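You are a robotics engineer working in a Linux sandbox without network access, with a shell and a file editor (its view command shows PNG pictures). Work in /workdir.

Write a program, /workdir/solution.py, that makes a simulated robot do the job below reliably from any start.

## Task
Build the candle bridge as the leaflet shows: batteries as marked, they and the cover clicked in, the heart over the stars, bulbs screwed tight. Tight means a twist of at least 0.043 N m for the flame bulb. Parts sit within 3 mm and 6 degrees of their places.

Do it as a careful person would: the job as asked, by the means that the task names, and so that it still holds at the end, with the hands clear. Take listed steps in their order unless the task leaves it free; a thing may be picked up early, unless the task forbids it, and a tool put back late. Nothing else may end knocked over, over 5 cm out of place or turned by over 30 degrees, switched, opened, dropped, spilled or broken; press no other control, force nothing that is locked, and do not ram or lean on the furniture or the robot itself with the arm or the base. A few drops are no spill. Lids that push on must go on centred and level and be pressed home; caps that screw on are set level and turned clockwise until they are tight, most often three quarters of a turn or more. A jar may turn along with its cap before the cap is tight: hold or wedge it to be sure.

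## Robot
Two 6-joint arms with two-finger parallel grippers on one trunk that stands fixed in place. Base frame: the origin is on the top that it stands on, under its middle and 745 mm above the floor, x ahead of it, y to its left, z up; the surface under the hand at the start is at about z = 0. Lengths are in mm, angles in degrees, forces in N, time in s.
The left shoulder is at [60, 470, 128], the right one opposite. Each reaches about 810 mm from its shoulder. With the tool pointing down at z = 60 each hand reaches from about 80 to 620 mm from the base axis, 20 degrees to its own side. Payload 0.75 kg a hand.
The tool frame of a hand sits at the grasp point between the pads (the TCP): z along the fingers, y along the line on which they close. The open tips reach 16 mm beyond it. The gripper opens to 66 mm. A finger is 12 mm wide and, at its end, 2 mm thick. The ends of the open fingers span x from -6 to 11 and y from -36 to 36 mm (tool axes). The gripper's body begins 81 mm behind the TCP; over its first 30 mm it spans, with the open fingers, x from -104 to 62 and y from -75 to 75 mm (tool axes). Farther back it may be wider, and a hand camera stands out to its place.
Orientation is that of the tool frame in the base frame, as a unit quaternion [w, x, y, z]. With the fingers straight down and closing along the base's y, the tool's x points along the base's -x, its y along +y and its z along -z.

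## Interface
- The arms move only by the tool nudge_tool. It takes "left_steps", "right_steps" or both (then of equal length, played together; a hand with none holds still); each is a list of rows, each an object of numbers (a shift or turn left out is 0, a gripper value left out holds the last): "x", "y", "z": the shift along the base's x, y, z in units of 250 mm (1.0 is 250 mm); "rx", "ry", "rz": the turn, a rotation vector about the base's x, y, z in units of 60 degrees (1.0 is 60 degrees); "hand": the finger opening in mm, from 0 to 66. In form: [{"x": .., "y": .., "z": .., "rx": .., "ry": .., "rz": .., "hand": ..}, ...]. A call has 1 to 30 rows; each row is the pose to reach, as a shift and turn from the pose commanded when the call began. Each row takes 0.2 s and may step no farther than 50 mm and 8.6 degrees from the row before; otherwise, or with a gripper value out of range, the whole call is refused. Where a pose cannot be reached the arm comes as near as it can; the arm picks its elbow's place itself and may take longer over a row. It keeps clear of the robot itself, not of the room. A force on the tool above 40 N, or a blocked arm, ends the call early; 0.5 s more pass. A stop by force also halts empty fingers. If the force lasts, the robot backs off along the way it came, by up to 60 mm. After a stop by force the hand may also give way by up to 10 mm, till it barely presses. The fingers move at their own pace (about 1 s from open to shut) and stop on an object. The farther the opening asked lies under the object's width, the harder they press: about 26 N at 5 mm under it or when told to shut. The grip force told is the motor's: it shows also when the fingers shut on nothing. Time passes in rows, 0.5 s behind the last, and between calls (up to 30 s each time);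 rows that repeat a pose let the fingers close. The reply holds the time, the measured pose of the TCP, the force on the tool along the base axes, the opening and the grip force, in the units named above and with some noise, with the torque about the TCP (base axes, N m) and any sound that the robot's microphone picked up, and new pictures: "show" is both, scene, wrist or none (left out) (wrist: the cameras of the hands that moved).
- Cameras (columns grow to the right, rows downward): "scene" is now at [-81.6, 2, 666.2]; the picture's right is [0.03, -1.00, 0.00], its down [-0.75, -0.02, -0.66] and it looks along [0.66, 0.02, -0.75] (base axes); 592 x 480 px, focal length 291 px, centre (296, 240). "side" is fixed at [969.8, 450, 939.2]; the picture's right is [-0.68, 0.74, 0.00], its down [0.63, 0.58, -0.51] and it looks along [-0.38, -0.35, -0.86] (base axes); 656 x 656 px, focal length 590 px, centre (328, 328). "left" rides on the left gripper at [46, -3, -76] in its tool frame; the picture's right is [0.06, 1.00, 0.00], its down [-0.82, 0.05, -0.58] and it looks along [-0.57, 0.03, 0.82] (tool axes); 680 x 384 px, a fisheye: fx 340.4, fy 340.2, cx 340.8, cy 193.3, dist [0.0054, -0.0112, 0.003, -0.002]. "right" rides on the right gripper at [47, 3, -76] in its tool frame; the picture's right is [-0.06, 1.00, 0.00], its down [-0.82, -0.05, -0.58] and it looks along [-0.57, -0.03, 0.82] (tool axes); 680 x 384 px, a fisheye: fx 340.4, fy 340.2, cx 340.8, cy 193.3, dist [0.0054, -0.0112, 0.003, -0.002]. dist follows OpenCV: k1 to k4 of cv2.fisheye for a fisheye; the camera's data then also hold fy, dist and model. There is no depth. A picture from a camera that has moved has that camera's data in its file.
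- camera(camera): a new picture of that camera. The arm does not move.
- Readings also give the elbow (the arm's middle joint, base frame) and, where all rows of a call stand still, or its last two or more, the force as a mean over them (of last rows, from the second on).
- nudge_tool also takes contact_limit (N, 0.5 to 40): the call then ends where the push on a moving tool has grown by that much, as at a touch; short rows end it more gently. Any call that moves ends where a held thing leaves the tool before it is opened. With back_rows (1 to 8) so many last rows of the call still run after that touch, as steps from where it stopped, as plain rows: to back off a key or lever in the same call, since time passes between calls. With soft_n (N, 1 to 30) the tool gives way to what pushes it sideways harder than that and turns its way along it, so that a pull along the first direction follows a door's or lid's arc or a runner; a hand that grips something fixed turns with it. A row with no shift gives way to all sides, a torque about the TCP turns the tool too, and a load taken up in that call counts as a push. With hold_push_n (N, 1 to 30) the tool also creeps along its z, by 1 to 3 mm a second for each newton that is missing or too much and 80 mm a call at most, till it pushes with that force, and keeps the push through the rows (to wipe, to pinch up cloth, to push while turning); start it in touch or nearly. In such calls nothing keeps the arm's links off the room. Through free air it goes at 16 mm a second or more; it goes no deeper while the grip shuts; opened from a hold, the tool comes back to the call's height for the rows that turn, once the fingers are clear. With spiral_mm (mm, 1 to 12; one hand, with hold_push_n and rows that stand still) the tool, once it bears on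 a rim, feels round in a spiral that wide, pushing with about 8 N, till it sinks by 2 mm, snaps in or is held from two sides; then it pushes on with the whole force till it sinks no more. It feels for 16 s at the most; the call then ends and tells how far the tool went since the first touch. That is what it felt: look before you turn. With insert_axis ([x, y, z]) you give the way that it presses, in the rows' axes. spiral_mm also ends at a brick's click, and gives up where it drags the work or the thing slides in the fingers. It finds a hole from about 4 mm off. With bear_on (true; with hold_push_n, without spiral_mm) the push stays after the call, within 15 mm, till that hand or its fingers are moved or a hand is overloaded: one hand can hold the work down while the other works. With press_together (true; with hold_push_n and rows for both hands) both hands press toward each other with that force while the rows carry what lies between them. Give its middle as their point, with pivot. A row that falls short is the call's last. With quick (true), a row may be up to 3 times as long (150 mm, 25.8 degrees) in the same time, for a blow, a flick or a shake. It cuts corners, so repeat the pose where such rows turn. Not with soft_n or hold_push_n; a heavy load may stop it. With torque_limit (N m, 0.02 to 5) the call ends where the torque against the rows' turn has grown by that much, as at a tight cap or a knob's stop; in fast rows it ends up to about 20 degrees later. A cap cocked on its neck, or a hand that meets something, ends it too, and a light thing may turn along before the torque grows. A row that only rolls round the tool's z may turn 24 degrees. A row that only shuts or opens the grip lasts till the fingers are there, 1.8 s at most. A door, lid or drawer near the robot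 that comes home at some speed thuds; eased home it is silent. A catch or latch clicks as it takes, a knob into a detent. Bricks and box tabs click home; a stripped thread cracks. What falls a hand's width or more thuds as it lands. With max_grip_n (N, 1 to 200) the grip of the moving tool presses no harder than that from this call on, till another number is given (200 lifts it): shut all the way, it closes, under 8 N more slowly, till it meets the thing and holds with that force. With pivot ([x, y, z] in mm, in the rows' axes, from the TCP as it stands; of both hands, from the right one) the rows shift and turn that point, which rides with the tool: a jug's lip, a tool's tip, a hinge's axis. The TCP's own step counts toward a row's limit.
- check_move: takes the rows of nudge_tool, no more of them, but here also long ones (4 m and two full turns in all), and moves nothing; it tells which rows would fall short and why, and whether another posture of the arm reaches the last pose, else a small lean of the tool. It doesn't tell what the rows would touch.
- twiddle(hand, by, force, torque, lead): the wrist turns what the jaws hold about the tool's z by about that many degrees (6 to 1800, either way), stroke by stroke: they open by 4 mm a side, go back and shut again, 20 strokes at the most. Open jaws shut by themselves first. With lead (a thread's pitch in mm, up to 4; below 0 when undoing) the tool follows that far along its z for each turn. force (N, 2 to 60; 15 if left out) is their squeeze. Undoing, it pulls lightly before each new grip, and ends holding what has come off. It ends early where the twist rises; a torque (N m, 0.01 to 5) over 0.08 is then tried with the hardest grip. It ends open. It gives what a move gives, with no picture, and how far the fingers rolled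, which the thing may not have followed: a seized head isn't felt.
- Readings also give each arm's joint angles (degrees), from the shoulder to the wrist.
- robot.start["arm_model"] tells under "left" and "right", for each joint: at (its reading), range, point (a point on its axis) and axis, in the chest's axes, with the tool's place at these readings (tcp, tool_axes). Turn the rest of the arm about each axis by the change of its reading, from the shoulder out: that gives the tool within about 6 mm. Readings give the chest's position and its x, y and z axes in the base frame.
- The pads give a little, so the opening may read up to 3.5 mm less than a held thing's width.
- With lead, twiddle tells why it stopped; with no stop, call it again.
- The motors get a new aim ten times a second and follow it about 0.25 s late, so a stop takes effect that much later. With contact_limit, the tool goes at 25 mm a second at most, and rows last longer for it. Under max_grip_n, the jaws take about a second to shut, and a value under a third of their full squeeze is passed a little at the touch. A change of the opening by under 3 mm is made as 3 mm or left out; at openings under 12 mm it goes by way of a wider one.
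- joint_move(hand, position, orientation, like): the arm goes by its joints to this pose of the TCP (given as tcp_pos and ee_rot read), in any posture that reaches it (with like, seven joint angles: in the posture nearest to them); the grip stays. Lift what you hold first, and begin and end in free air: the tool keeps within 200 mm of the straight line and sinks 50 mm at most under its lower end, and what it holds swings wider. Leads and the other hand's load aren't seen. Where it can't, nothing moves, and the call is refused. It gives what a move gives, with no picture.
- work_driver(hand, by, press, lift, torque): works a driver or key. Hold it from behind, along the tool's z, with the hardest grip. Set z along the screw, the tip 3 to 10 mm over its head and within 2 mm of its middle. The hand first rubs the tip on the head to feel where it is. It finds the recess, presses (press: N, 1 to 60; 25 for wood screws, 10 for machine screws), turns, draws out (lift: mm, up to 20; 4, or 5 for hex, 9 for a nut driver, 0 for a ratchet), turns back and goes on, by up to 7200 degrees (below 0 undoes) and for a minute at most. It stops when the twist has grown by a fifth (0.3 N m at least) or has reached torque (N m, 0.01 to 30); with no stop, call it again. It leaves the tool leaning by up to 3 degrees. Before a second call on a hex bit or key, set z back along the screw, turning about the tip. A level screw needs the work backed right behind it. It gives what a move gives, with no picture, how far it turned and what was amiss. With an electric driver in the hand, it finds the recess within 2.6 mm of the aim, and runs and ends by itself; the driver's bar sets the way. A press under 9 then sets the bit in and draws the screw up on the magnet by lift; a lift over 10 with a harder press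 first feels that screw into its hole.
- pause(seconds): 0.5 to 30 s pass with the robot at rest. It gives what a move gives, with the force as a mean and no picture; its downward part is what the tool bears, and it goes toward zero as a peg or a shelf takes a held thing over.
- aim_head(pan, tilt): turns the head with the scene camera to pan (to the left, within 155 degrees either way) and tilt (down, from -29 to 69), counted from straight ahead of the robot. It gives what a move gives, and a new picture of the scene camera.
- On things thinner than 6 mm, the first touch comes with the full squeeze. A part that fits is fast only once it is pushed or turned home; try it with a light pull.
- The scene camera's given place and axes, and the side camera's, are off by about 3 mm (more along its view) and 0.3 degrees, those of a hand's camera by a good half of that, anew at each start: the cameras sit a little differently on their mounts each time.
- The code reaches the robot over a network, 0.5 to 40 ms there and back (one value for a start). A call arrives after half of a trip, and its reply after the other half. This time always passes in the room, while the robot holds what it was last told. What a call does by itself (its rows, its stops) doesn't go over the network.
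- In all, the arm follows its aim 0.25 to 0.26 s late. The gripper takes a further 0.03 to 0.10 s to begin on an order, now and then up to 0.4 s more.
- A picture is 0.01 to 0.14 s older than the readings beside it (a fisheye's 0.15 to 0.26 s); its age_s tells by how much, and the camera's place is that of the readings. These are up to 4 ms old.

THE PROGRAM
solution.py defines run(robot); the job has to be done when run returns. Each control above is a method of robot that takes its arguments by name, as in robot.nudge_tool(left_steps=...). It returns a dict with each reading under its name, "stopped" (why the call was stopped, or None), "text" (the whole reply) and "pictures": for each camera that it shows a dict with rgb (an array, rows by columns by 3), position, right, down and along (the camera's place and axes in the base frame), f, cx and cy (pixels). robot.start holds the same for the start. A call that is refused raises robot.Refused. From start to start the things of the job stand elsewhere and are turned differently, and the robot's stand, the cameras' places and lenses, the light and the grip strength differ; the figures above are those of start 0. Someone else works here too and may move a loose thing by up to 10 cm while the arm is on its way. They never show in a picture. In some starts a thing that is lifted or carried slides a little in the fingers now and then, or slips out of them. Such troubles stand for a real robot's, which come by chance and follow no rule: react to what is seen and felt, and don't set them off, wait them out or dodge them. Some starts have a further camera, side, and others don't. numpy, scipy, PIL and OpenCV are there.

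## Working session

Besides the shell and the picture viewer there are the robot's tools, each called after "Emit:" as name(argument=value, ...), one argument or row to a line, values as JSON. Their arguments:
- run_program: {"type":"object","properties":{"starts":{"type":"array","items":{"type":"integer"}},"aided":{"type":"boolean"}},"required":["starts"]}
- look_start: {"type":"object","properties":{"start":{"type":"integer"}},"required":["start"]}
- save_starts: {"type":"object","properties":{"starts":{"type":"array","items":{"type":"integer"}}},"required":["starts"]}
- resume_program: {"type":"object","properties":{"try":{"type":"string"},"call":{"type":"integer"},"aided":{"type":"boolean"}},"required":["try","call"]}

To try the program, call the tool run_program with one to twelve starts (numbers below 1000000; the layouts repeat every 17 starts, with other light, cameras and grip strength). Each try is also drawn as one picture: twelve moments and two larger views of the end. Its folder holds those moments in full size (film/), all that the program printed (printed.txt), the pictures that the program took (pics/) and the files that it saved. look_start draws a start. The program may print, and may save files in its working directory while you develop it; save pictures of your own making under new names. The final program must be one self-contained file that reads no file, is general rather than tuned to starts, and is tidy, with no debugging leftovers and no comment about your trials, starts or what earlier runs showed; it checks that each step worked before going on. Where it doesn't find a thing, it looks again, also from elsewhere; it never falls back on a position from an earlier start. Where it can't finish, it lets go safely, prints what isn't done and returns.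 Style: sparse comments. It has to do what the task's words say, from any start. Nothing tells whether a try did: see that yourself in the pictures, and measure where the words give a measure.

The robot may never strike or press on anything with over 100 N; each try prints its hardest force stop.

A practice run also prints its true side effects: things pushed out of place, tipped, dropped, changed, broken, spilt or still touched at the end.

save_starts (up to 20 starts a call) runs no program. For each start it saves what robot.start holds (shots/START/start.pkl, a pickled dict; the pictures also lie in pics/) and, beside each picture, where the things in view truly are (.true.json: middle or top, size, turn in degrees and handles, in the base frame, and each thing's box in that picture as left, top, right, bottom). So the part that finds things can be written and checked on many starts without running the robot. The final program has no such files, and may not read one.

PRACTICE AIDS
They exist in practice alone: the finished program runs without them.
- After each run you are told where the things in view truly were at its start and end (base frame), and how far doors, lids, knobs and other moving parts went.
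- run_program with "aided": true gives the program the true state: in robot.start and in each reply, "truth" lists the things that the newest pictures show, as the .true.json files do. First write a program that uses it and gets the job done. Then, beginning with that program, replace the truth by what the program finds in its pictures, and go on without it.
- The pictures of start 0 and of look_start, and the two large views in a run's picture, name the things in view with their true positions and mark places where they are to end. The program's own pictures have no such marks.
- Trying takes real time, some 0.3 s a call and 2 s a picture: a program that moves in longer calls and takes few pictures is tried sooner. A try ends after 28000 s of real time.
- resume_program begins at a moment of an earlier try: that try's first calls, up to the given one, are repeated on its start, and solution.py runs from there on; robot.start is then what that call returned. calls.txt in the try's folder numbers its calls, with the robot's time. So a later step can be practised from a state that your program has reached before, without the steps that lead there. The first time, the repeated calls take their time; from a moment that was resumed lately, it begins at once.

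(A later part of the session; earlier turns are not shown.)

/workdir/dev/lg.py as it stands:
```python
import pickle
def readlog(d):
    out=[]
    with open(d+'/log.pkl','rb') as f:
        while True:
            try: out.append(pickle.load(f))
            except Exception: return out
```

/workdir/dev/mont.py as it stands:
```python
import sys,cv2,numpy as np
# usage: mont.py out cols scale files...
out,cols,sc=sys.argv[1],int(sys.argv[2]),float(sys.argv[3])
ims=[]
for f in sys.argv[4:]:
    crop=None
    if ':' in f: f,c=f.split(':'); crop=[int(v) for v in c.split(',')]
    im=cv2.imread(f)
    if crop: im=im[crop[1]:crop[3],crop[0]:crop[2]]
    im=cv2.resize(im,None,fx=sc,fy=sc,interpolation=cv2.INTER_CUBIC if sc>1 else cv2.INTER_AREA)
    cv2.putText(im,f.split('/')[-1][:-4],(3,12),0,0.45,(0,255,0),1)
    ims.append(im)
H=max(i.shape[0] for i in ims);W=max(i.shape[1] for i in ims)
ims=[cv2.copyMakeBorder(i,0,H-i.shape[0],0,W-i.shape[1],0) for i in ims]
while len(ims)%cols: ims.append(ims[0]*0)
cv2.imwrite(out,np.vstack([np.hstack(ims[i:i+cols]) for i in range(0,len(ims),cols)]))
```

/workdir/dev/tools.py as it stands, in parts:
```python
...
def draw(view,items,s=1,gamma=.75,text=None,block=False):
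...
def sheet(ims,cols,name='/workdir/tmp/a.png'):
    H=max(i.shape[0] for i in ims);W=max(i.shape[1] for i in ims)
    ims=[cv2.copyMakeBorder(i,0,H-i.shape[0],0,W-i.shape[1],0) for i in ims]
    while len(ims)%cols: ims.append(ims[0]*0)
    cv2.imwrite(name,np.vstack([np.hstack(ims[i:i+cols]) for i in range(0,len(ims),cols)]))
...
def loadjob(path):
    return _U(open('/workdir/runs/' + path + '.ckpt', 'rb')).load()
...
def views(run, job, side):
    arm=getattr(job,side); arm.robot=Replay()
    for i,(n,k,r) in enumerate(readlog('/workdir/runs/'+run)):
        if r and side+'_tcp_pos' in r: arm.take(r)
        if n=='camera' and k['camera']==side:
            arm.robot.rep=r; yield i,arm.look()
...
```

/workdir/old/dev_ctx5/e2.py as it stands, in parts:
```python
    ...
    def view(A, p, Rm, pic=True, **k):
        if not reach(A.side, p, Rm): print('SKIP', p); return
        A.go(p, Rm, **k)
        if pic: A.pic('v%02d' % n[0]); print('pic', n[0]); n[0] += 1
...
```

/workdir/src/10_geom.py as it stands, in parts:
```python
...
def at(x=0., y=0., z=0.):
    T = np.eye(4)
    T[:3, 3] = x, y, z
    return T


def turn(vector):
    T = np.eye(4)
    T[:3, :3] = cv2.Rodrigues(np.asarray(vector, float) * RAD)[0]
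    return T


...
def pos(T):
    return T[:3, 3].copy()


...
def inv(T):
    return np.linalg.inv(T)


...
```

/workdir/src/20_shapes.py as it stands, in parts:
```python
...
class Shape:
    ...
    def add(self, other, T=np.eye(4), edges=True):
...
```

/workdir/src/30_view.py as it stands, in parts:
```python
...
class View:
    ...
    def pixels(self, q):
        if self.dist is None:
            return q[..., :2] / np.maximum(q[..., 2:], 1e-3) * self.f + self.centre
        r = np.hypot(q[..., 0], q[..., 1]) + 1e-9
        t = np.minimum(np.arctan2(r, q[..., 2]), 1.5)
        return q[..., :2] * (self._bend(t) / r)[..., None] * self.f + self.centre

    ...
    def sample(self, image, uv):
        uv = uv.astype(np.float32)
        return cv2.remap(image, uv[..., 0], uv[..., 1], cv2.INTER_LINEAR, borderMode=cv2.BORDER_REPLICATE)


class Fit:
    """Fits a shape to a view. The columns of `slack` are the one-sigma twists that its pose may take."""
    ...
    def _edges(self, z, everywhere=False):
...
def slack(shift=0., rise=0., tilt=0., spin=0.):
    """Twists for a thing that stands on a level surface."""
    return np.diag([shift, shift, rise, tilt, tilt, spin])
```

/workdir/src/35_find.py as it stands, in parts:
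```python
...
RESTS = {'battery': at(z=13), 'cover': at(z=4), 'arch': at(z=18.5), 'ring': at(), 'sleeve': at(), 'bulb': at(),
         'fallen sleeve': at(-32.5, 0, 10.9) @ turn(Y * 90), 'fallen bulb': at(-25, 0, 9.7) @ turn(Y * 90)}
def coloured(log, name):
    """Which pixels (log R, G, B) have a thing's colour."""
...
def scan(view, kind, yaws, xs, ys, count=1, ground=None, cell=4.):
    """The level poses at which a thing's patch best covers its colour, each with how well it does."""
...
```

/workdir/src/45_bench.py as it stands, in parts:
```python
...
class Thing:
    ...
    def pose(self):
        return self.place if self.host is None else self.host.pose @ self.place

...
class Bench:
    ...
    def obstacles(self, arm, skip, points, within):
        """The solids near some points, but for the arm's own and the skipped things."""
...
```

```bash
cd /workdir; cat dev/tools.py; sed -n 1,200p src/20_shapes.py
```

```text
import sys,glob,pickle,json,time
sys.path.insert(0,'/workdir/dev')
from lg import readlog
for _f in sorted(glob.glob('/workdir/src/*.py')): exec(compile(open(_f).read(),_f,'exec'))
np.set_printoptions(precision=2,suppress=True,linewidth=220)
COL=[(0,0,255),(255,255,255),(255,0,255),(255,128,0),(0,255,255),(0,255,0),(255,255,0),(200,255,200),(128,128,255)]
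def draw(view,items,s=1,gamma=.75,text=None,block=False):
    im=(255*(view.rgb[:,:,::-1]/255.)**gamma).astype(np.uint8)
    if block:
        g=np.stack(np.meshgrid(np.arange(im.shape[1]*1.),np.arange(im.shape[0]*1.)),-1)[::2,::2]
        m=view.clear(view.rays(g.reshape(-1,2))@view.pose[:3,:3]*200).reshape(g.shape[:2]).astype(np.uint8)
        cs,_=cv2.findContours(m,cv2.RETR_LIST,cv2.CHAIN_APPROX_NONE); cv2.drawContours(im,[c*2 for c in cs],-1,(0,255,0),1)
    if s!=1: im=cv2.resize(im,None,fx=s,fy=s,interpolation=cv2.INTER_CUBIC)
    for it in items:
        if isinstance(it,Fit): shape,T=it.shape,inv(it.camera)@it.pose
        else: shape,T=it[0],inv(view.pose)@it[1]
        p,o,k=shape.edges(pos(inv(T))); q=carry(T,p); ok=view.clear(q)
        for u,kk in zip(view.pixels(q[ok]),k[ok]): cv2.circle(im,tuple(int(v) for v in np.round(((u+.5)*s-.5)*8)),8,(0,255,0) if isinstance(it,Fit) else COL[kk],-1,cv2.LINE_AA,3)
    if text: cv2.putText(im,text,(3,14),0,.5,(0,0,0),3); cv2.putText(im,text,(3,14),0,.5,(255,255,255),1)
    return im
def sheet(ims,cols,name='/workdir/tmp/a.png'):
    H=max(i.shape[0] for i in ims);W=max(i.shape[1] for i in ims)
    ims=[cv2.copyMakeBorder(i,0,H-i.shape[0],0,W-i.shape[1],0) for i in ims]
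    while len(ims)%cols: ims.append(ims[0]*0)
    cv2.imwrite(name,np.vstack([np.hstack(ims[i:i+cols]) for i in range(0,len(ims),cols)]))
def rect_im(view,T,xr,yr,s=4,gamma=.7):
    x,y=np.meshgrid(np.arange(xr[0],xr[1],1/s),np.arange(yr[1],yr[0],-1/s))
    uv=view.project(carry(T,np.stack([x,y,0*x],-1))).astype(np.float32)
    im=np.clip(cv2.remap(view.rgb[:,:,::-1].copy(),uv[...,0],uv[...,1],cv2.INTER_CUBIC),0,255); im=(255*(im/255.)**gamma).astype(np.uint8)
    st=5 if s>=6 else 10
    for v in range(int(np.ceil(xr[0]/st)*st),int(xr[1]),st):
        a=int((v-xr[0])*s); cv2.line(im,(a,0),(a,6),(0,255,0))
        if v%(2*st)==0: cv2.putText(im,str(v),(a-8,18),0,.35,(0,255,0))
    for v in range(int(np.ceil(yr[0]/st)*st),int(yr[1]),st):
        a=int((yr[1]-v)*s); cv2.line(im,(0,a),(6,a),(0,255,0)); cv2.putText(im,str(v),(8,a+3),0,.35,(0,255,0))
    return im

from scipy.spatial import cKDTree
def refine(make,theta,obs,sigma=3.,iters=6,reach0=5,verbose=True):
    """obs: list of (view, pose, slack, camera, extra); make(theta, extra)->Shape"""
    theta=np.array(theta,float); t0=theta.copy(); sigma=np.broadcast_to(sigma,theta.shape); fits=[None]*len(obs)
    for it in range(iters):
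        H=np.diag(1/sigma**2); g=-(theta-t0)/sigma**2; reach=max(2.5,reach0-it); tot=[0,0]
        for i,(v,pose,sl,cam,extra) in enumerate(obs):
            sh=make(theta,extra)
            if fits[i] is None: fits[i]=Fit(v,sh,pose,sl,cam)
            f=fits[i]; f.shape=sh; f._refine(reach); f._refine(reach); f.camera,f.pose=f._poses(f.z)
            q,out,kind,moves=f._edges(f.z)
            if len(q)<8: continue
            off,sure=f._offsets(q,out,kind,reach); mm=v.mm_per_px(q); tot[0]+=f.matched; tot[1]+=f.seen
            Jz=np.einsum('ni,nik->nk',out,moves)/mm[:,None]; T=inv(f.camera)@f.pose; Jt=[]
            for j in range(len(theta)):
                t=theta.copy(); t[j]+=.01; p=carry(T,make(t,extra).edges(pos(inv(T)))[0]); d,k=cKDTree(p).query(q)
                Jt.append(np.where(d<.05,((p[k]-q)*out).sum(1),0)/.01/mm)
            Jt=np.array(Jt).T; sp=reach/4; w=sure/(1+(off/sp)**2)**2/(1.5*sp)**2
            A=Jz.T@(w[:,None]*Jz)+np.eye(Jz.shape[1]); B=Jz.T@(w[:,None]*Jt); gz=Jz.T@(w*off)-f.z
            H+=Jt.T@(w[:,None]*Jt)-B.T@np.linalg.solve(A,B); g+=Jt.T@(w*off)-B.T@np.linalg.solve(A,gz)
        theta+=np.linalg.solve(H,g)*1.3
        if verbose: print(it,theta,tot)
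    print('sd',np.sqrt(np.diag(np.linalg.inv(H))))
    return theta,fits

class _U(pickle.Unpickler):
    def persistent_load(self, n): return globals()[n]
def loadjob(path):
    return _U(open('/workdir/runs/' + path + '.ckpt', 'rb')).load()
class Replay:
    """feeds logged pictures to an arm's look()"""
    def __init__(s): s.rep=None
    def camera(s, camera): return s.rep
def views(run, job, side):
    arm=getattr(job,side); arm.robot=Replay()
    for i,(n,k,r) in enumerate(readlog('/workdir/runs/'+run)):
        if r and side+'_tcp_pos' in r: arm.take(r)
        if n=='camera' and k['camera']==side:
            arm.robot.rep=r; yield i,arm.look()
def resid(f,s=2,gamma=.6,gain=6):
    v=f.view; im=draw(v,[],s=s,gamma=gamma); q,out,kind,_=f._edges(f.z); off,sure=f._offsets(q,out,kind,2.5)
    u=v.pixels(q); n=unit(v.pixels(q+.2*out)-u)
    for a,b,o,su in zip(u,n,off,sure):
        p=((a+.5)*s-.5); c=(0,255,0) if su>.3 and abs(o)<1.2 else (255,0,0) if su<=.3 else (0,0,255)
        cv2.line(im,tuple(int(x) for x in p*8),tuple(int(x) for x in (p+b*o*s*gain*(su>.3))*8),c,1,cv2.LINE_AA,3); cv2.circle(im,tuple(int(x) for x in p*8),10,c,-1,cv2.LINE_AA,3)
    return im

# ---------------------------------------------------------------- part models

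# An edge is sought as a rise, from outside to inside, of one of these mixes of log R, G, B, or as any change.
MIXES = np.array([[1, -1, 0], [.33, .33, .33], [-.33, -.33, -.33], [-.6, 0, .6], [.6, 0, -.6], [-1.2, 1.2, 0],
                  [1, -2, 1], [0, 0, .8], [0, 0, 0]], np.float32)
RED, LIGHT, DARK, BLUE, GOLD, GREEN, GREY, PALE, ANY = range(len(MIXES))


def spokes(axis, n):
    u = unit(np.cross(axis, X if abs(axis[0]) < .9 else Y))
    t = np.arange(n)[:, None] * 2 * np.pi / n
    return np.cos(t) * u + np.sin(t) * np.cross(axis, u)


class Shape:
    """Visible edges and occluding convex solids of a rigid thing."""

    def __init__(self):
        self.sharp, self.round, self.solids, self.corners = [], [], [], []

    def solid(self, points):
        self.solids.append(np.unique(ConvexHull(points).equations.round(5), axis=0))
        self.corners.append(np.array(points, float))
        return self

    def box(self, low, high):
        return self.solid([(x, y, z) for x in (low[0], high[0]) for y in (low[1], high[1]) for z in (low[2], high[2])])

    def edge(self, a, b, face, side, kind, crease=None, gap=4.):
        """An edge of the face with normal `face`; `side` is the normal of the face beyond it."""
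        a, b = np.array(a, float), np.array(b, float)
        n = max(2, int(norm(b - a) / gap))
        points = a + (np.arange(n)[:, None] + .7) / (n + .4) * (b - a)
        self._add(points, unit(b - a), face, side, kind, crease)
        return self

    def _add(self, points, along, face, side, kind, crease):
        columns = [np.broadcast_to(v, points.shape) for v in (points, along, face, side)]
        kinds = np.tile([-1 if k is None else k for k in (kind, crease)], (len(points), 1))
        self.sharp.append(np.hstack(columns + [kinds]))

    def outline(self, corners, face, kind, crease=None, gap=4., hole=False, skip=()):
        corners = np.array(corners, float)
        area = np.cross(corners, np.roll(corners, -1, 0)).sum(0) @ face
        for i, (a, b) in enumerate(zip(corners, np.roll(corners, -1, 0))):
            if i not in skip:
                side = unit(np.cross(b - a, face)) * np.sign(area) * (-1 if hole else 1)
                self.edge(a, b, face, side, kind, crease, gap)
        return self

    def circle(self, centre, radius, face, kind, crease=None, hole=False, n=28):
        out = spokes(face, n)
        self._add(np.array(centre) + radius * out, np.cross(face, out), face, -out if hole else out, kind, crease)
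        return self

    def foot(self, centre, radius, axis, kind, n=28):
        """The far rim of a cylinder, seen past its wall."""
        out = spokes(axis, n)
        self._add(np.array(centre) + radius * out, np.cross(axis, out), out, -axis, kind, None)
        return self

    def bulges(self, profile, kind, n=40):
        """The rims at which an upright body of revolution bends."""
        out = spokes(Z, n)
        for (a, ra), (b, rb), (c, rc) in zip(profile, profile[1:], profile[2:]):
            below, above = unit(out * (b - a) + Z * (ra - rb)), unit(out * (c - b) + Z * (rb - rc))
            self._add(Z * b + rb * out, np.cross(Z, out), above, below, kind, None)
        return self

    def turned(self, origin, axis, profile, kind, gap=3., solid=True):
        """The silhouette of a body of revolution; profile lists (height, radius)."""
        h, r = np.array(profile, float).T
        if kind is not None:
            n = max(2, int((h[-1] - h[0]) / gap))
            s = h[0] + (np.arange(n) + .6) / (n + .2) * (h[-1] - h[0])
            slope = (np.interp(s + .5, h, r) - np.interp(s - .5, h, r))
            self.round.append(np.c_[np.array(origin) + s[:, None] * axis, np.tile(axis, (n, 1)),
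                                    np.interp(s, h, r), slope, np.full(n, kind)])
        if solid:
            out, few = spokes(axis, 12), slice(None, None, max(1, len(h) // 4))
            self.solid(np.vstack([np.array(origin) + a * axis + b * out for a, b in zip(h[few], r[few])]))
        return self

    def block(self, low, high, kind, crease=None, gap=4., solid=True):
        (a, b, c), (d, e, f) = low, high
        top = np.array([(a, b, f), (d, b, f), (d, e, f), (a, e, f)], float)
        self.outline(top, Z, kind, crease, gap)
        for i, normal in enumerate((-Y, X, Y, -X)):
            p, q, down = top[i], top[(i + 1) % 4], Z * (c - f)
            self.outline([p, q, q + down, p + down], normal, kind, gap=gap, skip=(0,))
        return self.box(low, high) if solid else self

    def add(self, other, T=np.eye(4), edges=True):
        R = T[:3, :3]
        for s in other.sharp if edges else ():
            self.sharp.append(np.c_[carry(T, s[:, :3]), (s[:, 3:12].reshape(-1, 3) @ R.T).reshape(-1, 9), s[:, 12:]])
        for s in other.round if edges else ():
            self.round.append(np.c_[carry(T, s[:, :3]), s[:, 3:6] @ R.T, s[:, 6:]])
        self.solids += [s @ inv(T) for s in other.solids]
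        self.corners += [carry(T, c) for c in other.corners]
        return self

    def gap(self, points):
        """How far each point lies outside the solids."""
        planes = np.vstack(self.solids)
        firsts = np.cumsum([0] + [len(s) for s in self.solids[:-1]])
        return np.maximum.reduceat(points @ planes[:, :3].T + planes[:, 3], firsts, axis=-1).min(-1)

    def hides(self, eye, points, spare=1.5, grow=0.):
        ray = points - eye
        end = 1 - spare / np.linalg.norm(ray, axis=1)
        hidden = np.zeros(len(points), bool)
        for planes in self.solids:
            rate = ray @ planes[:, :3].T
            t = -(planes[:, :3] @ eye + planes[:, 3] - grow) / np.where(abs(rate) < 1e-9, 1e-9, rate)
            enter = np.where(rate < 0, t, 0).max(1)
            hidden |= enter < np.minimum(np.where(rate >= 0, t, np.inf).min(1), end)
        return hidden

    def edges(self, eye):
        """Points on visible edges, the outward normals of their planes of sight, and their kinds."""
        found = []
        if self.sharp:
            s = np.vstack(self.sharp)
            p, along, face, side = s[:, 0:3], s[:, 3:6], s[:, 6:9], s[:, 9:12]
            sight = unit(eye - p)
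            facing = (side * sight).sum(1)
            kind = np.where(facing > 0, s[:, 13], s[:, 12])
            kind = np.where((facing > 0) & (facing < .04) & (s[:, 12] != s[:, 13]), -1, kind)
            out = unit(np.cross(sight, along))
            across = np.cross(along, face)
            out *= np.sign((out * across).sum(1) * (across * side).sum(1))[:, None]
            found.append(np.c_[p, out, kind][((face * sight).sum(1) > .08) & (kind >= 0)])
        if self.round:
            s = np.vstack(self.round)
            centre, axis, r, slope = s[:, 0:3], s[:, 3:6], s[:, 6], s[:, 7]
            height = ((eye - centre) * axis).sum(1)
            radial = eye - centre - height[:, None] * axis
            c = (r + slope * height) / (np.linalg.norm(radial, axis=1) + 1e-9)
            for sign in (1, -1):
                out = (c[:, None] * unit(radial)
                       + sign * np.sqrt(np.clip(1 - c * c, 0, 1))[:, None] * np.cross(axis, unit(radial)))
                found.append(np.c_[centre + r[:, None] * out, unit(out - slope[:, None] * axis), s[:, 8]][abs(c) < .97])
        e = np.vstack(found)
        e = e[~self.hides(eye, e[:, :3], grow=-.4)]
        return e[:, :3], e[:, 3:6], e[:, 6].astype(int)


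def rectangle(x, length, width, z):
    return [(x + a * length / 2, b * width / 2, z) for a, b in ((-1, -1), (1, -1), (1, 1), (-1, 1))]


PLINTH_TOP, CLIPS_Z, SEAT_Z, SEATS = 42., 16., 21., (-61., 0., 61.)
POSTS, STEPS, POST_TALL, TENON = (-120., -60., 0., 60., 120.), (34., 69., 104., 69., 34.), 70.3, 17.6
ARCH_Z, RING_FLOOR, BELLY, LOOSE_DEPTH, TIGHT_DEPTH = 42.5, 3.1, 22., 6., 9.6
TRAY_Z, TRAY_LONG, TRAY_WIDE, TRAY_RIM = 4., 340., 250., 14.
SHEET = np.array([(0., -210, 0), (0, 210, 0), (-148, 210, 257), (-148, -210, 257)])
FLAME = [(10, 6), (13, 7.6), (17, 9.5), (22, 9.7), (27, 9.4), (33, 7.65), (39, 5.8), (45, 3.25), (50, .95)]


def plinth_shape(marks=(0, 0, 0)):
    """Origin under its middle; the stars face -y. Each seat's mark has its plus end toward the given heading."""
    s = Shape().block((-168, -38, 0), (168, 38, PLINTH_TOP), RED, LIGHT, 6, solid=False)
    for low, high in (((-168, -38), (168, -28.2)), ((-168, 28.2), (168, 38)),
                      ((-168, -38), (-92.2, 38)), ((92.2, -38), (168, 38))):
        s.box((*low, 0), (*high, PLINTH_TOP))
    for x in (-135, 135):
        s.outline(rectangle(x, 31, 19, PLINTH_TOP), Z, LIGHT, LIGHT, 3, hole=True)
    s.outline(rectangle(0, 184.4, 56.4, PLINTH_TOP), Z, RED, LIGHT, 4, hole=True)
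    mark = Shape().outline(rectangle(-6.2, 32.6, 20.4, 0), Z, BLUE, BLUE, 4, skip=(1, 3))
    mark.edge((10.1, -9, 0), (10.1, 9, 0), Z, X, BLUE, BLUE, 3)
    for x, way in zip(SEATS, marks):
        s.add(mark, flat(x, 0, 8.2, way))
    for x in (-91.5, -30.5, 30.5, 91.5):
        s.box((x - 5.5, -9, 8), (x + 5.5, 9, 27))
    return s


def ring_shape():
    s = Shape().turned((0, 0, 0), Z, [(0, 18), (12, 18)], GOLD, solid=False).foot((0, 0, 0), 18, Z, GOLD)
    s.circle((0, 0, 12), 18.05, Z, GOLD, LIGHT, n=36).circle((0, 0, 12), 15.75, Z, ANY, ANY, hole=True, n=32)
    s.circle((0, 0, RING_FLOOR), 7.3, Z, ANY, ANY, hole=True, n=20)
    for k in range(12):
        s.solid(carry(turn(Z * 30 * k), [(r, g * r * .27, z) for r in (15.5, 17.4) for g in (-1, 1) for z in (0, 12)]))
    return s


def sleeve_shape(kind=PALE, crease=LIGHT):
    s = Shape().turned((0, 0, 0), Z, [(0, 10.9), (65, 10.9)], kind).foot((0, 0, 0), 10.9, Z, PALE, 24)
    return s.circle((0, 0, 65), 10.9, Z, kind, crease).circle((0, 0, 65), 7.3, Z, crease, crease, hole=True)


def bulb_shape():
    """Origin under its screw base."""
    return Shape().turned((0, 0, 0), Z, FLAME, GOLD, gap=1.2).bulges(FLAME, GOLD)


def cell_shape():
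    """Origin in its middle, x toward the white plus end."""
```

```bash
cd /workdir; cp -r src old/src_032; cat > tmp/t1.py <<'E'
import sys; sys.path.insert(0,'/workdir/dev')
from tools import *
cases=[('032_start4','markings',0,(57,59,61,70),(322,-1,29,-26)),('032_start9','battery_2',2,(199,200,201),(285,140,27,56)),('032_start2','markings',0,(59,61,63),(325,0,30,90))]
ims=[]
for run,ck,c,calls,tr in cases:
    job=loadjob(run+'/'+ck); cell=job.cells[c]; arm=job.right
    for i,v in views(run,job,'right'):
        if i in calls:
            ims.append(draw(v,[],text='%s %d'%(run,i)))
        if i>max(calls): break
sheet(ims,2,'/workdir/tmp/a.png')
E
python3 tmp/t1.py; sed -n 200,283p src/20_shapes.py
```

```text
    """Origin in its middle, x toward the white plus end."""
    s = Shape().turned((0, 0, 0), X, [(-23.5, 13), (10, 13)], BLUE, gap=2., solid=False)
    s.turned((0, 0, 0), X, [(12, 13), (22, 13)], LIGHT, gap=2., solid=False)
    s.foot((-24.5, 0, 0), 12.5, X, BLUE).foot((11, 0, 0), 13, -X, BLUE).foot((22.8, 0, 0), 12.5, -X, LIGHT)
    return s.turned((0, 0, 0), X, [(-24.5, 13), (22.8, 13)], None)


def cover_shape(kind=GREY):
    """Origin under the middle of its plate."""
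    s = Shape().outline(rectangle(0, 190, 60, 2.8), Z, kind, kind, gap=3).box((-95, -30, -4), (95, 30, 3))
    return s.block((-17.5, -5.4, 3), (17.5, 5.4, 16.5), ANY, gap=3)


def post_shape():
    s = Shape().turned((0, 0, 0), Z, [(0, 6.5), (POST_TALL, 6.5)], None)
    s.turned((0, 0, 0), Z, [(1, 6.5), (58, 6.5)], ANY, solid=False).foot((0, 0, 0), 6.5, Z, DARK, 12)
    s.turned((0, 0, 0), Z, [(60, 6.5), (69.5, 6.5)], ANY, solid=False).foot((0, 0, 58.9), 6.5, Z, GOLD, 14)
    return s.circle((0, 0, POST_TALL), 4.65, Z, LIGHT, LIGHT, hole=True, n=24)


def arch_shape():
    """Origin between the shoulders of its tenons; the heart faces -y."""
    s = Shape()
    half = [(0, 67.3), (113.3, 0), (154.8, 0), (154.8, 34), (90, 34), (90, 69), (30, 69), (30, 104)]
    profile = half + [(-x, z) for x, z in half[:0:-1]]
    for y in (-11.85, 11.85):
        s.outline([(x, y, z) for x, z in profile], Y * np.sign(y), ANY, ANY, gap=5)
    for (x, long), z in zip(((-122.4, 64.8), (-60, 60), (0, 60), (60, 60), (122.4, 64.8)), STEPS):
        s.outline(rectangle(x, long, 23.7, z), Z, ANY, gap=5, skip=(3,) if x > 0 else (1,) if x < 0 else ())
    for sign in (-1, 1):
        for piece in ([(0, 67.3), (30, 49.5), (30, 104), (0, 104)], [(30, 49.5), (90, 13.8), (90, 69), (30, 69)],
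                      [(90, 13.8), (113.3, 0), (154.8, 0), (154.8, 34), (90, 34)]):
            s.solid([(sign * x, y, z) for x, z in piece for y in (-11.85, 11.85)])
        s.block((sign * 135 - 15.1, -9, -TENON), (sign * 135 + 15.1, 9, 0), ANY, gap=2)
    for x, z in zip(POSTS, STEPS):
        s.add(post_shape(), at(x, 0, z))
    return s


def tray_shape():
    s = Shape()
    for axis, along, a, b in ((X, Y, TRAY_LONG / 2, TRAY_WIDE / 2), (Y, X, TRAY_WIDE / 2, TRAY_LONG / 2)):
        for out in (axis, -axis):
            ends = [out * a + along * (b - 20) * k for k in (-1, 1)]
            wall = unit(out - .35 * Z)
            s.edge(ends[0] + Z * TRAY_RIM, ends[1] + Z * TRAY_RIM, Z, wall, GREEN, gap=6)
            s.edge(ends[0] - 5 * out, ends[1] - 5 * out, wall, -Z, GREEN, gap=6)
            s.solid([end - out * k + Z * z for end in ends for k, z in ((6, 0), (9, 0), (1, TRAY_RIM), (5, TRAY_RIM))])
    return s


def leaflet_shape():
    """Origin in the middle of the sheet's foot, which faces x."""
    normal = unit(np.array([257., 0, 148]))
    s = Shape().outline(SHEET, normal, PALE, gap=10).outline(SHEET, -normal, PALE, gap=10)
    s.outline(rectangle(-95, 188, 420, 1), Z, BLUE, BLUE, gap=8, skip=(1,))
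    return s.solid(np.vstack([SHEET, SHEET - 2 * normal]))


def upper_arm_shape():
    """Origin at the shoulder, z along the link."""
    return Shape().solid([(x, sign * y, z) for sign in (-1, 1) for x, y, z in (
        (-22, 20, -15), (22, 20, -15), (-22, 47, 262), (-22, 47, 325), (82, 47, 272), (82, 47, 325))])


def finger_shape(opening):
    """The fingers in the tool frame."""
    s = Shape()
    rows = [(17.5, -3, 8, -.1, 3.3), (-20, -18, 14, 3.5, 25.8), (-38, -29, 20, 3.6, 27), (-50, -34, 30, 4.5, 28),
            (-70, -37, 30, 6, 28)]
    for sign in (-1, 1):
        for pair in zip(rows, rows[1:]):
            s.solid([(x, sign * (opening / 2 + y), z) for z, *xy in pair for x in xy[:2] for y in xy[2:]])
    return s


def fingertip_shape(opening):
    s = Shape()
    for sign in (-1, 1):
        a, b, c, d, e = (np.array([(-2.37, .43, 17.12), (7.51, .43, 17.12), (-15.54, 4.05, -20), (7.51, 3.18, 17.12),
                                   (13.41, 25.31, -20)]) + Y * opening / 2) * (1, sign, 1)
        s.edge(a, b, -sign * Y, Z, DARK, gap=1.).edge(a, c, -sign * Y, -X, DARK, gap=2.)
        s.edge(d, e, X, sign * Y, DARK, gap=2.)
    return s
```

View /workdir/tmp/a.png

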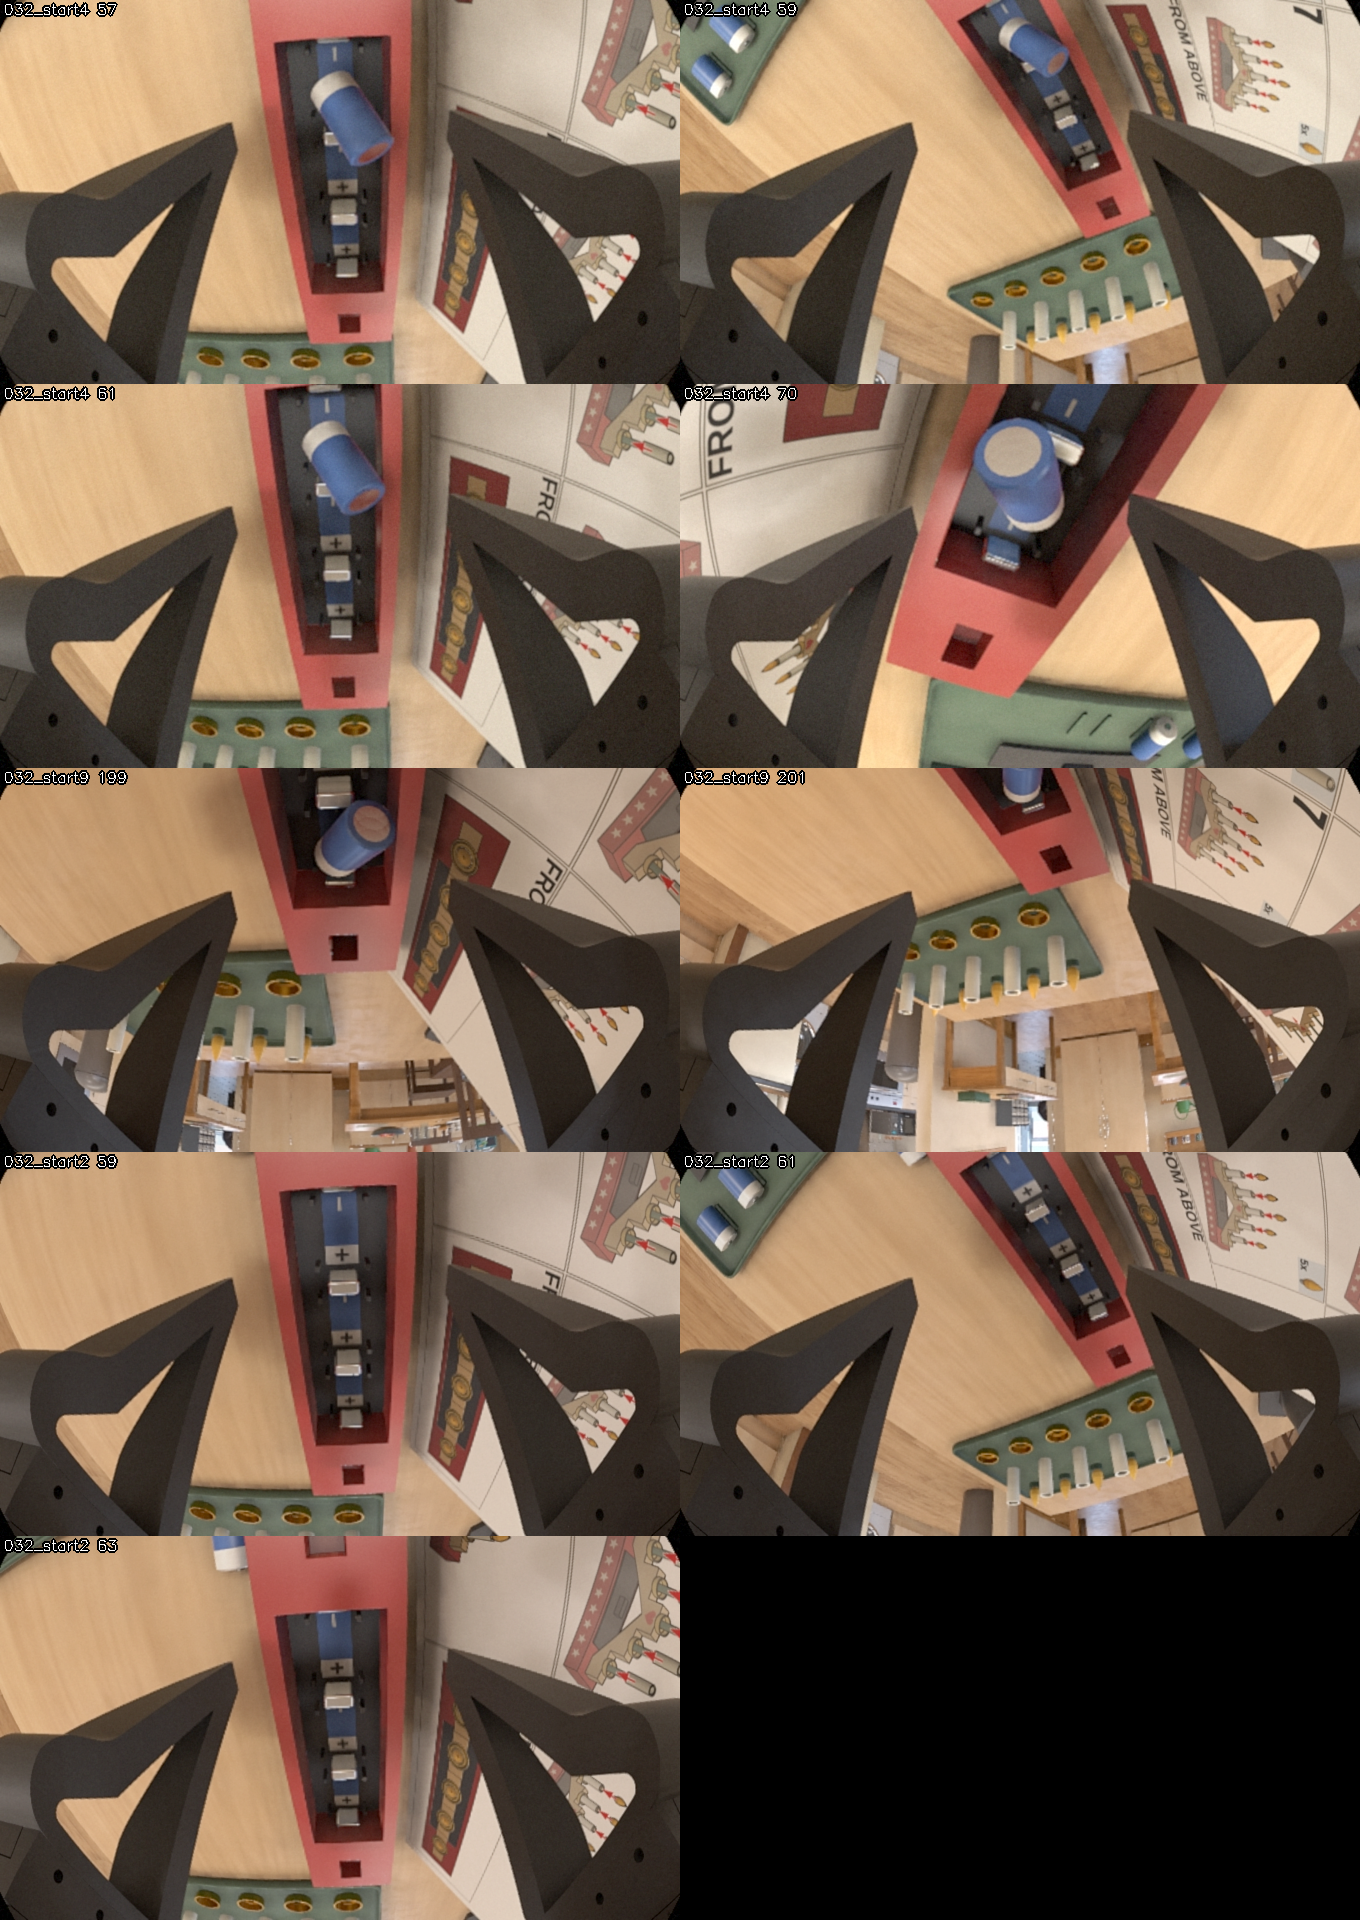

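```bash
cd /workdir; sed -n '316,366p' runs/032_start2/notes.txt | sed -E 's/\[ +/[/g; s/ +/ /g; s/ \]/]/g' | cut -c1-150 | grep -E "fit |TROUBLE|DEVDROP"; cat src/10_geom.py | sed -n 1,123p
```

```text
266 DEVDROP cover (2, 0.5) [384.4 -58.4 202.2]
267 TROUBLE dropping<follow<travel<bring the thing slipped out
273 fit 95 fit<sight<locate 15/91 sc 0.21 moved [11.2 -2.7 1.2 1.2 1.3 -0.4] cam [-0.3 0.1 -0.1 0. 0. 0.]
275 fit 96 recognise<search<locate 47/63 sc 0.39 moved [-4.5 -2.1 -0.5 1.3 0.4 -1.8] cam [0.1 0. 0. 0. -0. 0.]
275 fit 97 recognise<search<locate 36/86 sc 0.21 moved [-15.8 -16.4 -2.9 -0.1 0.4 -12.2] cam [0.2 0.2 0. 0.1 -0.1 0.]
275 fit 98 recognise<search<locate 7/67 sc 0.58 moved [-6.3 -9.1 -0.1 1.5 -1.7 -4.3] cam [0.1 0.1 -0. 0. -0. -0.]
275 fit 99 recognise<search<locate 12/57 sc 0.44 moved [-13.7 21.5 0.6 0.5 2. -7.5] cam [0.3 -0.4 -0. -0.1 -0.1 0.1]
275 fit 100 recognise<search<locate 1/175 sc 0.00 moved [0.5 -0.2 0. -0. 0. 0.5] cam [-0. 0. -0. 0. 0. 0.]
277 fit 101 fit<sight<need 69/129 sc 0.27 moved [-3.7 -1.5 14. 5.7 3. 1.8] cam [0.1 0.1 -0.5 -0. -0. -0.]
277 TROUBLE need<locate<fit_cover<drops the cover is not where it was
281 fit 102 fit<sight<locate 68/118 sc 0.23 moved [-1.7 -5.5 13.5 5.5 2.9 1.8] cam [0. 0.2 -0.5 -0. -0. -0.]
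283 fit 103 recognise<search<locate 55/140 sc 0.34 moved [0.8 -6.6 6.6 2.4 -0.8 0.] cam [-0. 0.1 -0.3 0. 0. 0.]
283 fit 104 recognise<search<locate 36/118 sc 0.49 moved [0.2 0.2 4.5 -1.6 -2.6 -2.1] cam [-0. -0. -0.2 -0. 0. 0.]
283 fit 105 recognise<search<locate 36/141 sc 0.41 moved [-10.7 -6. 2.6 4.6 1. -9.2] cam [0.2 0.1 -0.2 0. -0. 0.]
283 fit 106 recognise<search<locate 82/133 sc 0.44 moved [-20.7 -9. 10.7 -4.5 1.2 -26.5] cam [0.2 0.2 -0.6 -0. -0.1 -0.1]
283 fit 107 recognise<search<locate 24/129 sc 0.36 moved [7.2 0. 0.4 -1.1 0.8 9.2] cam [-0.1 0. -0. 0. 0. -0.]
285 fit 108 recognise<search<locate 51/107 sc 0.26 moved [-5.4 -11.3 -0.4 0.4 0.7 -9.6] cam [0.1 0.2 -0. 0. -0. -0.]
285 fit 109 recognise<search<locate 37/98 sc 0.19 moved [1.2 0.6 0.1 0. -0. 0.2] cam [-0. -0. 0. -0. 0. 0.]
285 fit 110 recognise<search<locate 30/106 sc 0.36 moved [-6.7 -1.3 -0.6 -0.7 -0.1 0.2] cam [0.1 0. 0. 0. -0. -0.]
285 fit 111 recognise<search<locate 98/157 sc 0.24 moved [-19.8 5.5 5. -1.7 5.2 -27.6] cam [0.2 0. -0.3 -0.1 -0.1 -0.]
285 fit 112 recognise<search<locate 6/100 sc 0.48 moved [-2. -3.2 -0.4 0.4 -0.5 -0.2] cam [0. 0.1 0. 0. -0. -0.]
287 fit 113 fit<sight<need 119/144 sc 0.26 moved [-3.8 3. 25.3 0.5 -0.4 -0.3] cam [0.2 -0.1 -0.9 -0. -0. -0.]
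287 TROUBLE choose<posture<fit_cover<drops the right arm finds no posture for it
292 fit 114 spot<search<drops 513/609 sc 0.29 moved [4. -1. 0. 0. 0. 0.4]
294 fit 115 fit<sight<locate 137/163 sc 0.36 moved [-5.4 20.9 8.2 0.3 -3.1 0.] cam [0.2 -0.5 -0.2 -0.1 -0. -0.]
294 TROUBLE choose<posture<fit_cover<drops the right arm finds no posture for it
"""Builds the advent candle bridge: batteries, cover, arch, drip rings, sleeves, bulbs.

Parts are located by fitting their edges in the hand cameras. The same fits calibrate each arm, whose
readings are off by degrees. Lengths are in mm and angles in degrees; poses are 4x4 matrices.
"""
from functools import partial
from itertools import product

import cv2
import numpy as np
from scipy.ndimage import gaussian_filter1d
from scipy.spatial import ConvexHull
from scipy.spatial.transform import Rotation

X, Y, Z = np.eye(3)
RAD = np.pi / 180


class Trouble(Exception):
    """A step went wrong in a way that calls for a fresh look."""


# ---------------------------------------------------------------- geometry

def unit(v):
    return v / (np.linalg.norm(v, axis=-1, keepdims=True) + 1e-12)


def norm(v):
    return float(np.linalg.norm(v))


def wrap(angle):
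    return (angle + 180) % 360 - 180


def heading(v):
    return np.degrees(np.arctan2(v[1], v[0]))


def angle_between(a, b):
    return np.degrees(np.arccos(np.clip(unit(a) @ unit(b), -1, 1)))


def at(x=0., y=0., z=0.):
    T = np.eye(4)
    T[:3, 3] = x, y, z
    return T


def turn(vector):
    T = np.eye(4)
    T[:3, :3] = cv2.Rodrigues(np.asarray(vector, float) * RAD)[0]
    return T


def flat(x, y, z, yaw):
    return at(x, y, z) @ turn(Z * yaw)


def pos(T):
    return T[:3, 3].copy()


def yaw_of(T):
    return heading(T[:3, 0])


def lean_of(T):
    return angle_between(T[:3, 2], Z)


def rotvec(T):
    return Rotation.from_matrix(T[:3, :3]).as_rotvec(degrees=True)


def inv(T):
    return np.linalg.inv(T)


def carry(T, points):
    return np.asarray(points, float) @ T[:3, :3].T + T[:3, 3]


def shifted(T, shift):
    return at(*shift) @ T


def up(T, height):
    return shifted(T, Z * height)


def level(T):
    return flat(*pos(T), yaw_of(T))


def upright(T):
    """T turned the shortest way that makes its z vertical."""
    return twisted(T, np.r_[0, 0, 0, unit(np.cross(T[:3, 2], Z)) * lean_of(T)])


def twisted(T, twist, about=None):
    """T turned by twist[3:] about a point (its own origin by default), then shifted by twist[:3]."""
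    about = pos(T) if about is None else about
    return at(*(about + twist[:3])) @ turn(twist[3:]) @ at(*-about) @ T


def twist_between(A, B):
    return np.r_[pos(B) - pos(A), rotvec(B @ inv(A))]


def lever(r):
    """Maps a twist about a point to the same twist about the point r further on."""
    A = np.eye(6)
    A[:3, 3:] = np.cross(np.eye(3), r).T * RAD
    return A


def downward(yaw, tilt=0., toward=None):
    """Fingers down with the camera facing yaw; the tips are swung out by tilt toward a heading."""
    toward = yaw if toward is None else toward
    return turn(Z * toward) @ turn(-Y * tilt) @ turn(Z * (yaw - toward)) @ turn(Y * 180)
```

```bash
cd /workdir/runs/032_start2; python3 ../../dev/mont.py /workdir/tmp/m.jpg 2 0.45 fit096.jpg fit101.jpg fit113.jpg fit115.jpg
```

```text
(no output)
```

View /workdir/tmp/m.jpg

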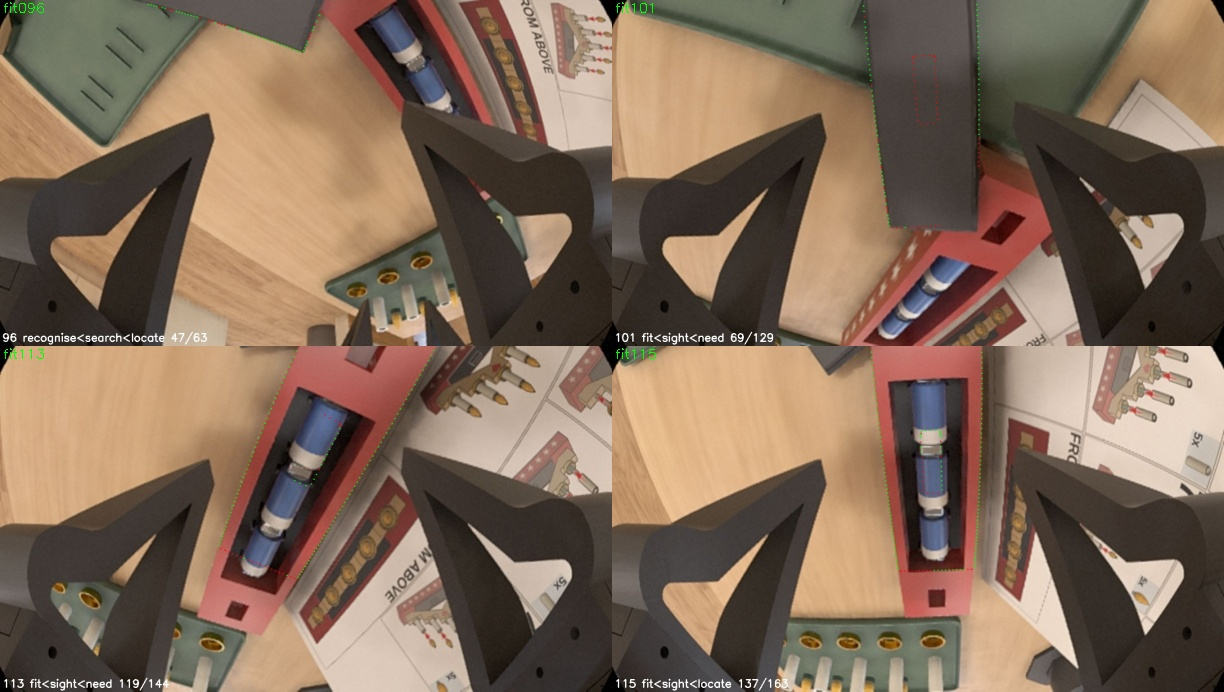

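```bash
cd /workdir; cat > tmp/t2.py <<'E'
import sys; sys.path.insert(0,'/workdir/dev')
from tools import *
cases=[('032_start4','markings',0,(57,59,61,70),(322,-1)),('032_start9','battery_2',2,(199,),(285,140)),('032_start2','markings',0,(59,61,63),(325,0))]
ims=[]
def tint(f,colour):
    q,out,_,_=f._edges(f.z)
    return coloured(f.view.sample(f.view.log,f.view.pixels(q-2*out)[None]),colour).mean() if len(q) else 0
for run,ck,c,calls,tr in cases:
    job=loadjob(run+'/'+ck); cell=job.cells[c]; arm=job.right
    for i,v in views(run,job,'right'):
        if i in calls:
            point=np.r_[tr,0.]
            v.blocker.add(job.obstacles(arm,[cell],point[None],400),inv(v.pose),edges=False)
            t=time.process_time()
            spots=scan(v,'battery',np.arange(-90,90,30),point[0]+(-60,60),point[1]+(-60,60),2,partial(job.ground,cell))
            for T,cov in spots:
                if cov<.12: continue
                fits=[Fit(v,cell.shape,T@turn(Z*e)@RESTS['battery']@turn(Y*p),slack(8,8,14,14)) for e in range(0,360,45) for p in (0,45,-45)]+[Fit(v,cell.shape,T@at(z=10)@RESTS['battery']@turn(Y*p),slack(8,8,14,14)) for p in (90,-90)]
                fits.sort(key=lambda f:-(f.matched-.5*f.seen))
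                print(run,i,'cov %.2f'%cov,pos(T),'t %.1f'%(time.process_time()-t))
                for f in fits[:4]: print('    ',f.matched,f.seen,pos(f.pose),f.pose[:3,0],'tint %.2f'%tint(f,'blue'))
                ims.append(draw(v,[fits[0]],text='%s %d'%(run,i))[:260,200:480])
        if i>max(calls): break
sheet(ims,5,'/workdir/tmp/a.png')
E
python3 tmp/t2.py
```

```text
032_start4 57 cov 0.94 [318.  11.  16.] t 19.5
     62 68 [317.49   9.51  30.47] [ 0.44 -0.59 -0.68] tint 0.51
     62 68 [317.74  10.46  30.77] [ 0.46 -0.58 -0.67] tint 0.53
     62 68 [317.03   9.11  30.32] [ 0.42 -0.6  -0.68] tint 0.56
     58 66 [317.21  11.43  38.65] [ 0.42 -0.56 -0.71] tint 0.50
032_start4 57 cov 0.58 [326.  39.  16.] t 38.6
     60 66 [323.14  31.48  32.94] [ 0.47 -0.54 -0.7 ] tint 0.59
     60 68 [322.73  30.54  32.83] [ 0.45 -0.55 -0.7 ] tint 0.56
     58 66 [322.12  30.34  32.67] [ 0.43 -0.56 -0.71] tint 0.56
     38 42 [322.4   35.36  27.71] [-0.12  0.45 -0.88] tint 0.62
032_start4 59 cov 0.86 [322.   7.  16.] t 19.7
     57 68 [321.49   6.35  30.12] [ 0.45 -0.6  -0.66] tint 0.72
     57 68 [320.86   5.58  30.89] [ 0.42 -0.6  -0.68] tint 0.73
     55 66 [321.69   7.23  30.25] [ 0.47 -0.59 -0.66] tint 0.73
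     40 55 [320.82   7.    31.5 ] [-0.46  0.61  0.64] tint 0.91
032_start4 59 cov 0.60 [322.  35.  16.] t 38.9
     58 68 [320.78  30.38  31.71] [ 0.48 -0.56 -0.68] tint 0.72
     57 68 [319.69  28.83  32.59] [ 0.43 -0.56 -0.71] tint 0.72
     55 66 [320.52  29.69  31.4 ] [ 0.46 -0.57 -0.68] tint 0.73
     47 64 [321.48  32.37  35.62] [ 0.36  0.01 -0.93] tint 0.89
032_start4 61 cov 0.88 [318.  11.  16.] t 19.0
     63 68 [317.34   9.46  29.86] [ 0.42 -0.6  -0.68] tint 0.65
     62 68 [318.03  10.8   30.51] [ 0.45 -0.58 -0.67] tint 0.66
     59 66 [317.81   9.91  30.03] [ 0.44 -0.6  -0.67] tint 0.67
     37 42 [319.48  10.6   29.11] [-0.14 -0.25  0.96] tint 1.00
032_start4 61 cov 0.62 [326.  39.  16.] t 37.2
     62 68 [323.06  31.05  32.28] [ 0.45 -0.55 -0.7 ] tint 0.65
     61 66 [323.34  31.76  32.85] [ 0.47 -0.54 -0.7 ] tint 0.62
     44 57 [325.38  33.9   26.97] [ 0.58 -0.6  -0.56] tint 0.58
     39 54 [323.17  33.07  32.68] [-0.45  0.46  0.77] tint 0.94
032_start4 70 cov 0.67 [322.  -5.  16.] t 18.9
     59 64 [321.68  -2.1   30.18] [ 0.46 -0.63 -0.63] tint 0.66
     41 52 [320.88  -0.86  31.91] [-0.45  0.64  0.62] tint 0.79
     33 51 [320.36  -1.2   45.53] [ 0.03 -0.02  1.  ] tint 0.69
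     31 51 [325.11  -2.83  22.15] [0.16 0.6  0.78] tint 0.80
032_start4 70 cov 0.42 [322.  31.  16.] t 37.4
     59 62 [319.5   24.56  33.19] [ 0.49 -0.57 -0.67] tint 0.65
     42 42 [319.23  26.98  39.44] [-0.04  0.14  0.99] tint 1.00
     19 32 [322.47  35.3   27.69] [ 0.2  -0.57 -0.8 ] tint 0.69
     17 31 [319.86  29.34  27.02] [-0.05 -0.79  0.6 ] tint 0.75
032_start2 59 cov 0.66 [325. -16.  16.] t 18.8
     37 42 [324.56  -8.87  32.65] [-0.05 -0.46  0.89] tint 1.00
     37 42 [325.57 -15.6   29.19] [-0.09 -0.32  0.94] tint 1.00
     38 68 [323.89 -18.15  33.49] [ 0.99 -0.04  0.11] tint 0.26
     28 55 [323.12 -18.74  32.88] [-0.76  0.17 -0.62] tint 0.39
032_start2 59 cov 0.49 [325.  44.  16.] t 36.9
     36 51 [326.05  47.75  34.61] [-0.01 -0.81  0.59] tint 0.00
     41 67 [324.35  37.9   22.7 ] [-0.04  0.91  0.41] tint 0.36
     29 46 [324.27  46.16  24.79] [-1.    0.03  0.06] tint 0.41
     36 65 [323.97  36.76  23.95] [0.02 0.97 0.25] tint 0.38
032_start2 61 cov 0.61 [321.  44.  16.] t 18.0
     37 42 [321.81  44.57  29.37] [-0.09 -0.45  0.89] tint 1.00
     37 59 [320.71  38.37  25.43] [-0.    0.97  0.25] tint 0.42
     30 49 [323.45  45.86  26.15] [ 1.   -0.04  0.06] tint 0.45
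     23 44 [321.34  43.79  38.66] [-0.08  0.03  1.  ] tint 0.48
032_start2 61 cov 0.57 [321. -12.  16.] t 36.4
     32 53 [321.2  -11.54  27.12] [ 0.05  1.   -0.04] tint 0.45
     21 31 [320.89 -12.    28.98] [-0.12  0.62  0.77] tint 0.56
     21 32 [320.44 -11.98  28.91] [-0.08  0.72  0.69] tint 0.53
     20 31 [320.62 -13.81  28.16] [-0.03 -1.   -0.04] tint 0.71
032_start2 63 cov 0.51 [325. -20.  16.] t 18.6
     24 42 [323.94 -20.09  38.91] [-0.09  0.01  1.  ] tint 0.51
     19 33 [324.21 -19.63  28.59] [-0.02  0.71  0.71] tint 0.34
     32 60 [325.19 -19.76  28.75] [ 1.   -0.04 -0.08] tint 0.20
     41 78 [326.41 -16.82  23.4 ] [-1.    0.05  0.02] tint 0.38
032_start2 63 cov 0.42 [325.  40.  16.] t 37.5
     37 42 [324.82  39.63  28.71] [ 0.01 -0.62  0.79] tint 1.00
     37 42 [324.77  39.8   28.81] [-0.09 -0.61  0.78] tint 1.00
     27 44 [324.42  43.05  24.42] [-1.    0.05  0.  ] tint 0.39
     31 58 [325.77  31.86  28.07] [ 1.   -0.01 -0.02] tint 0.53
```

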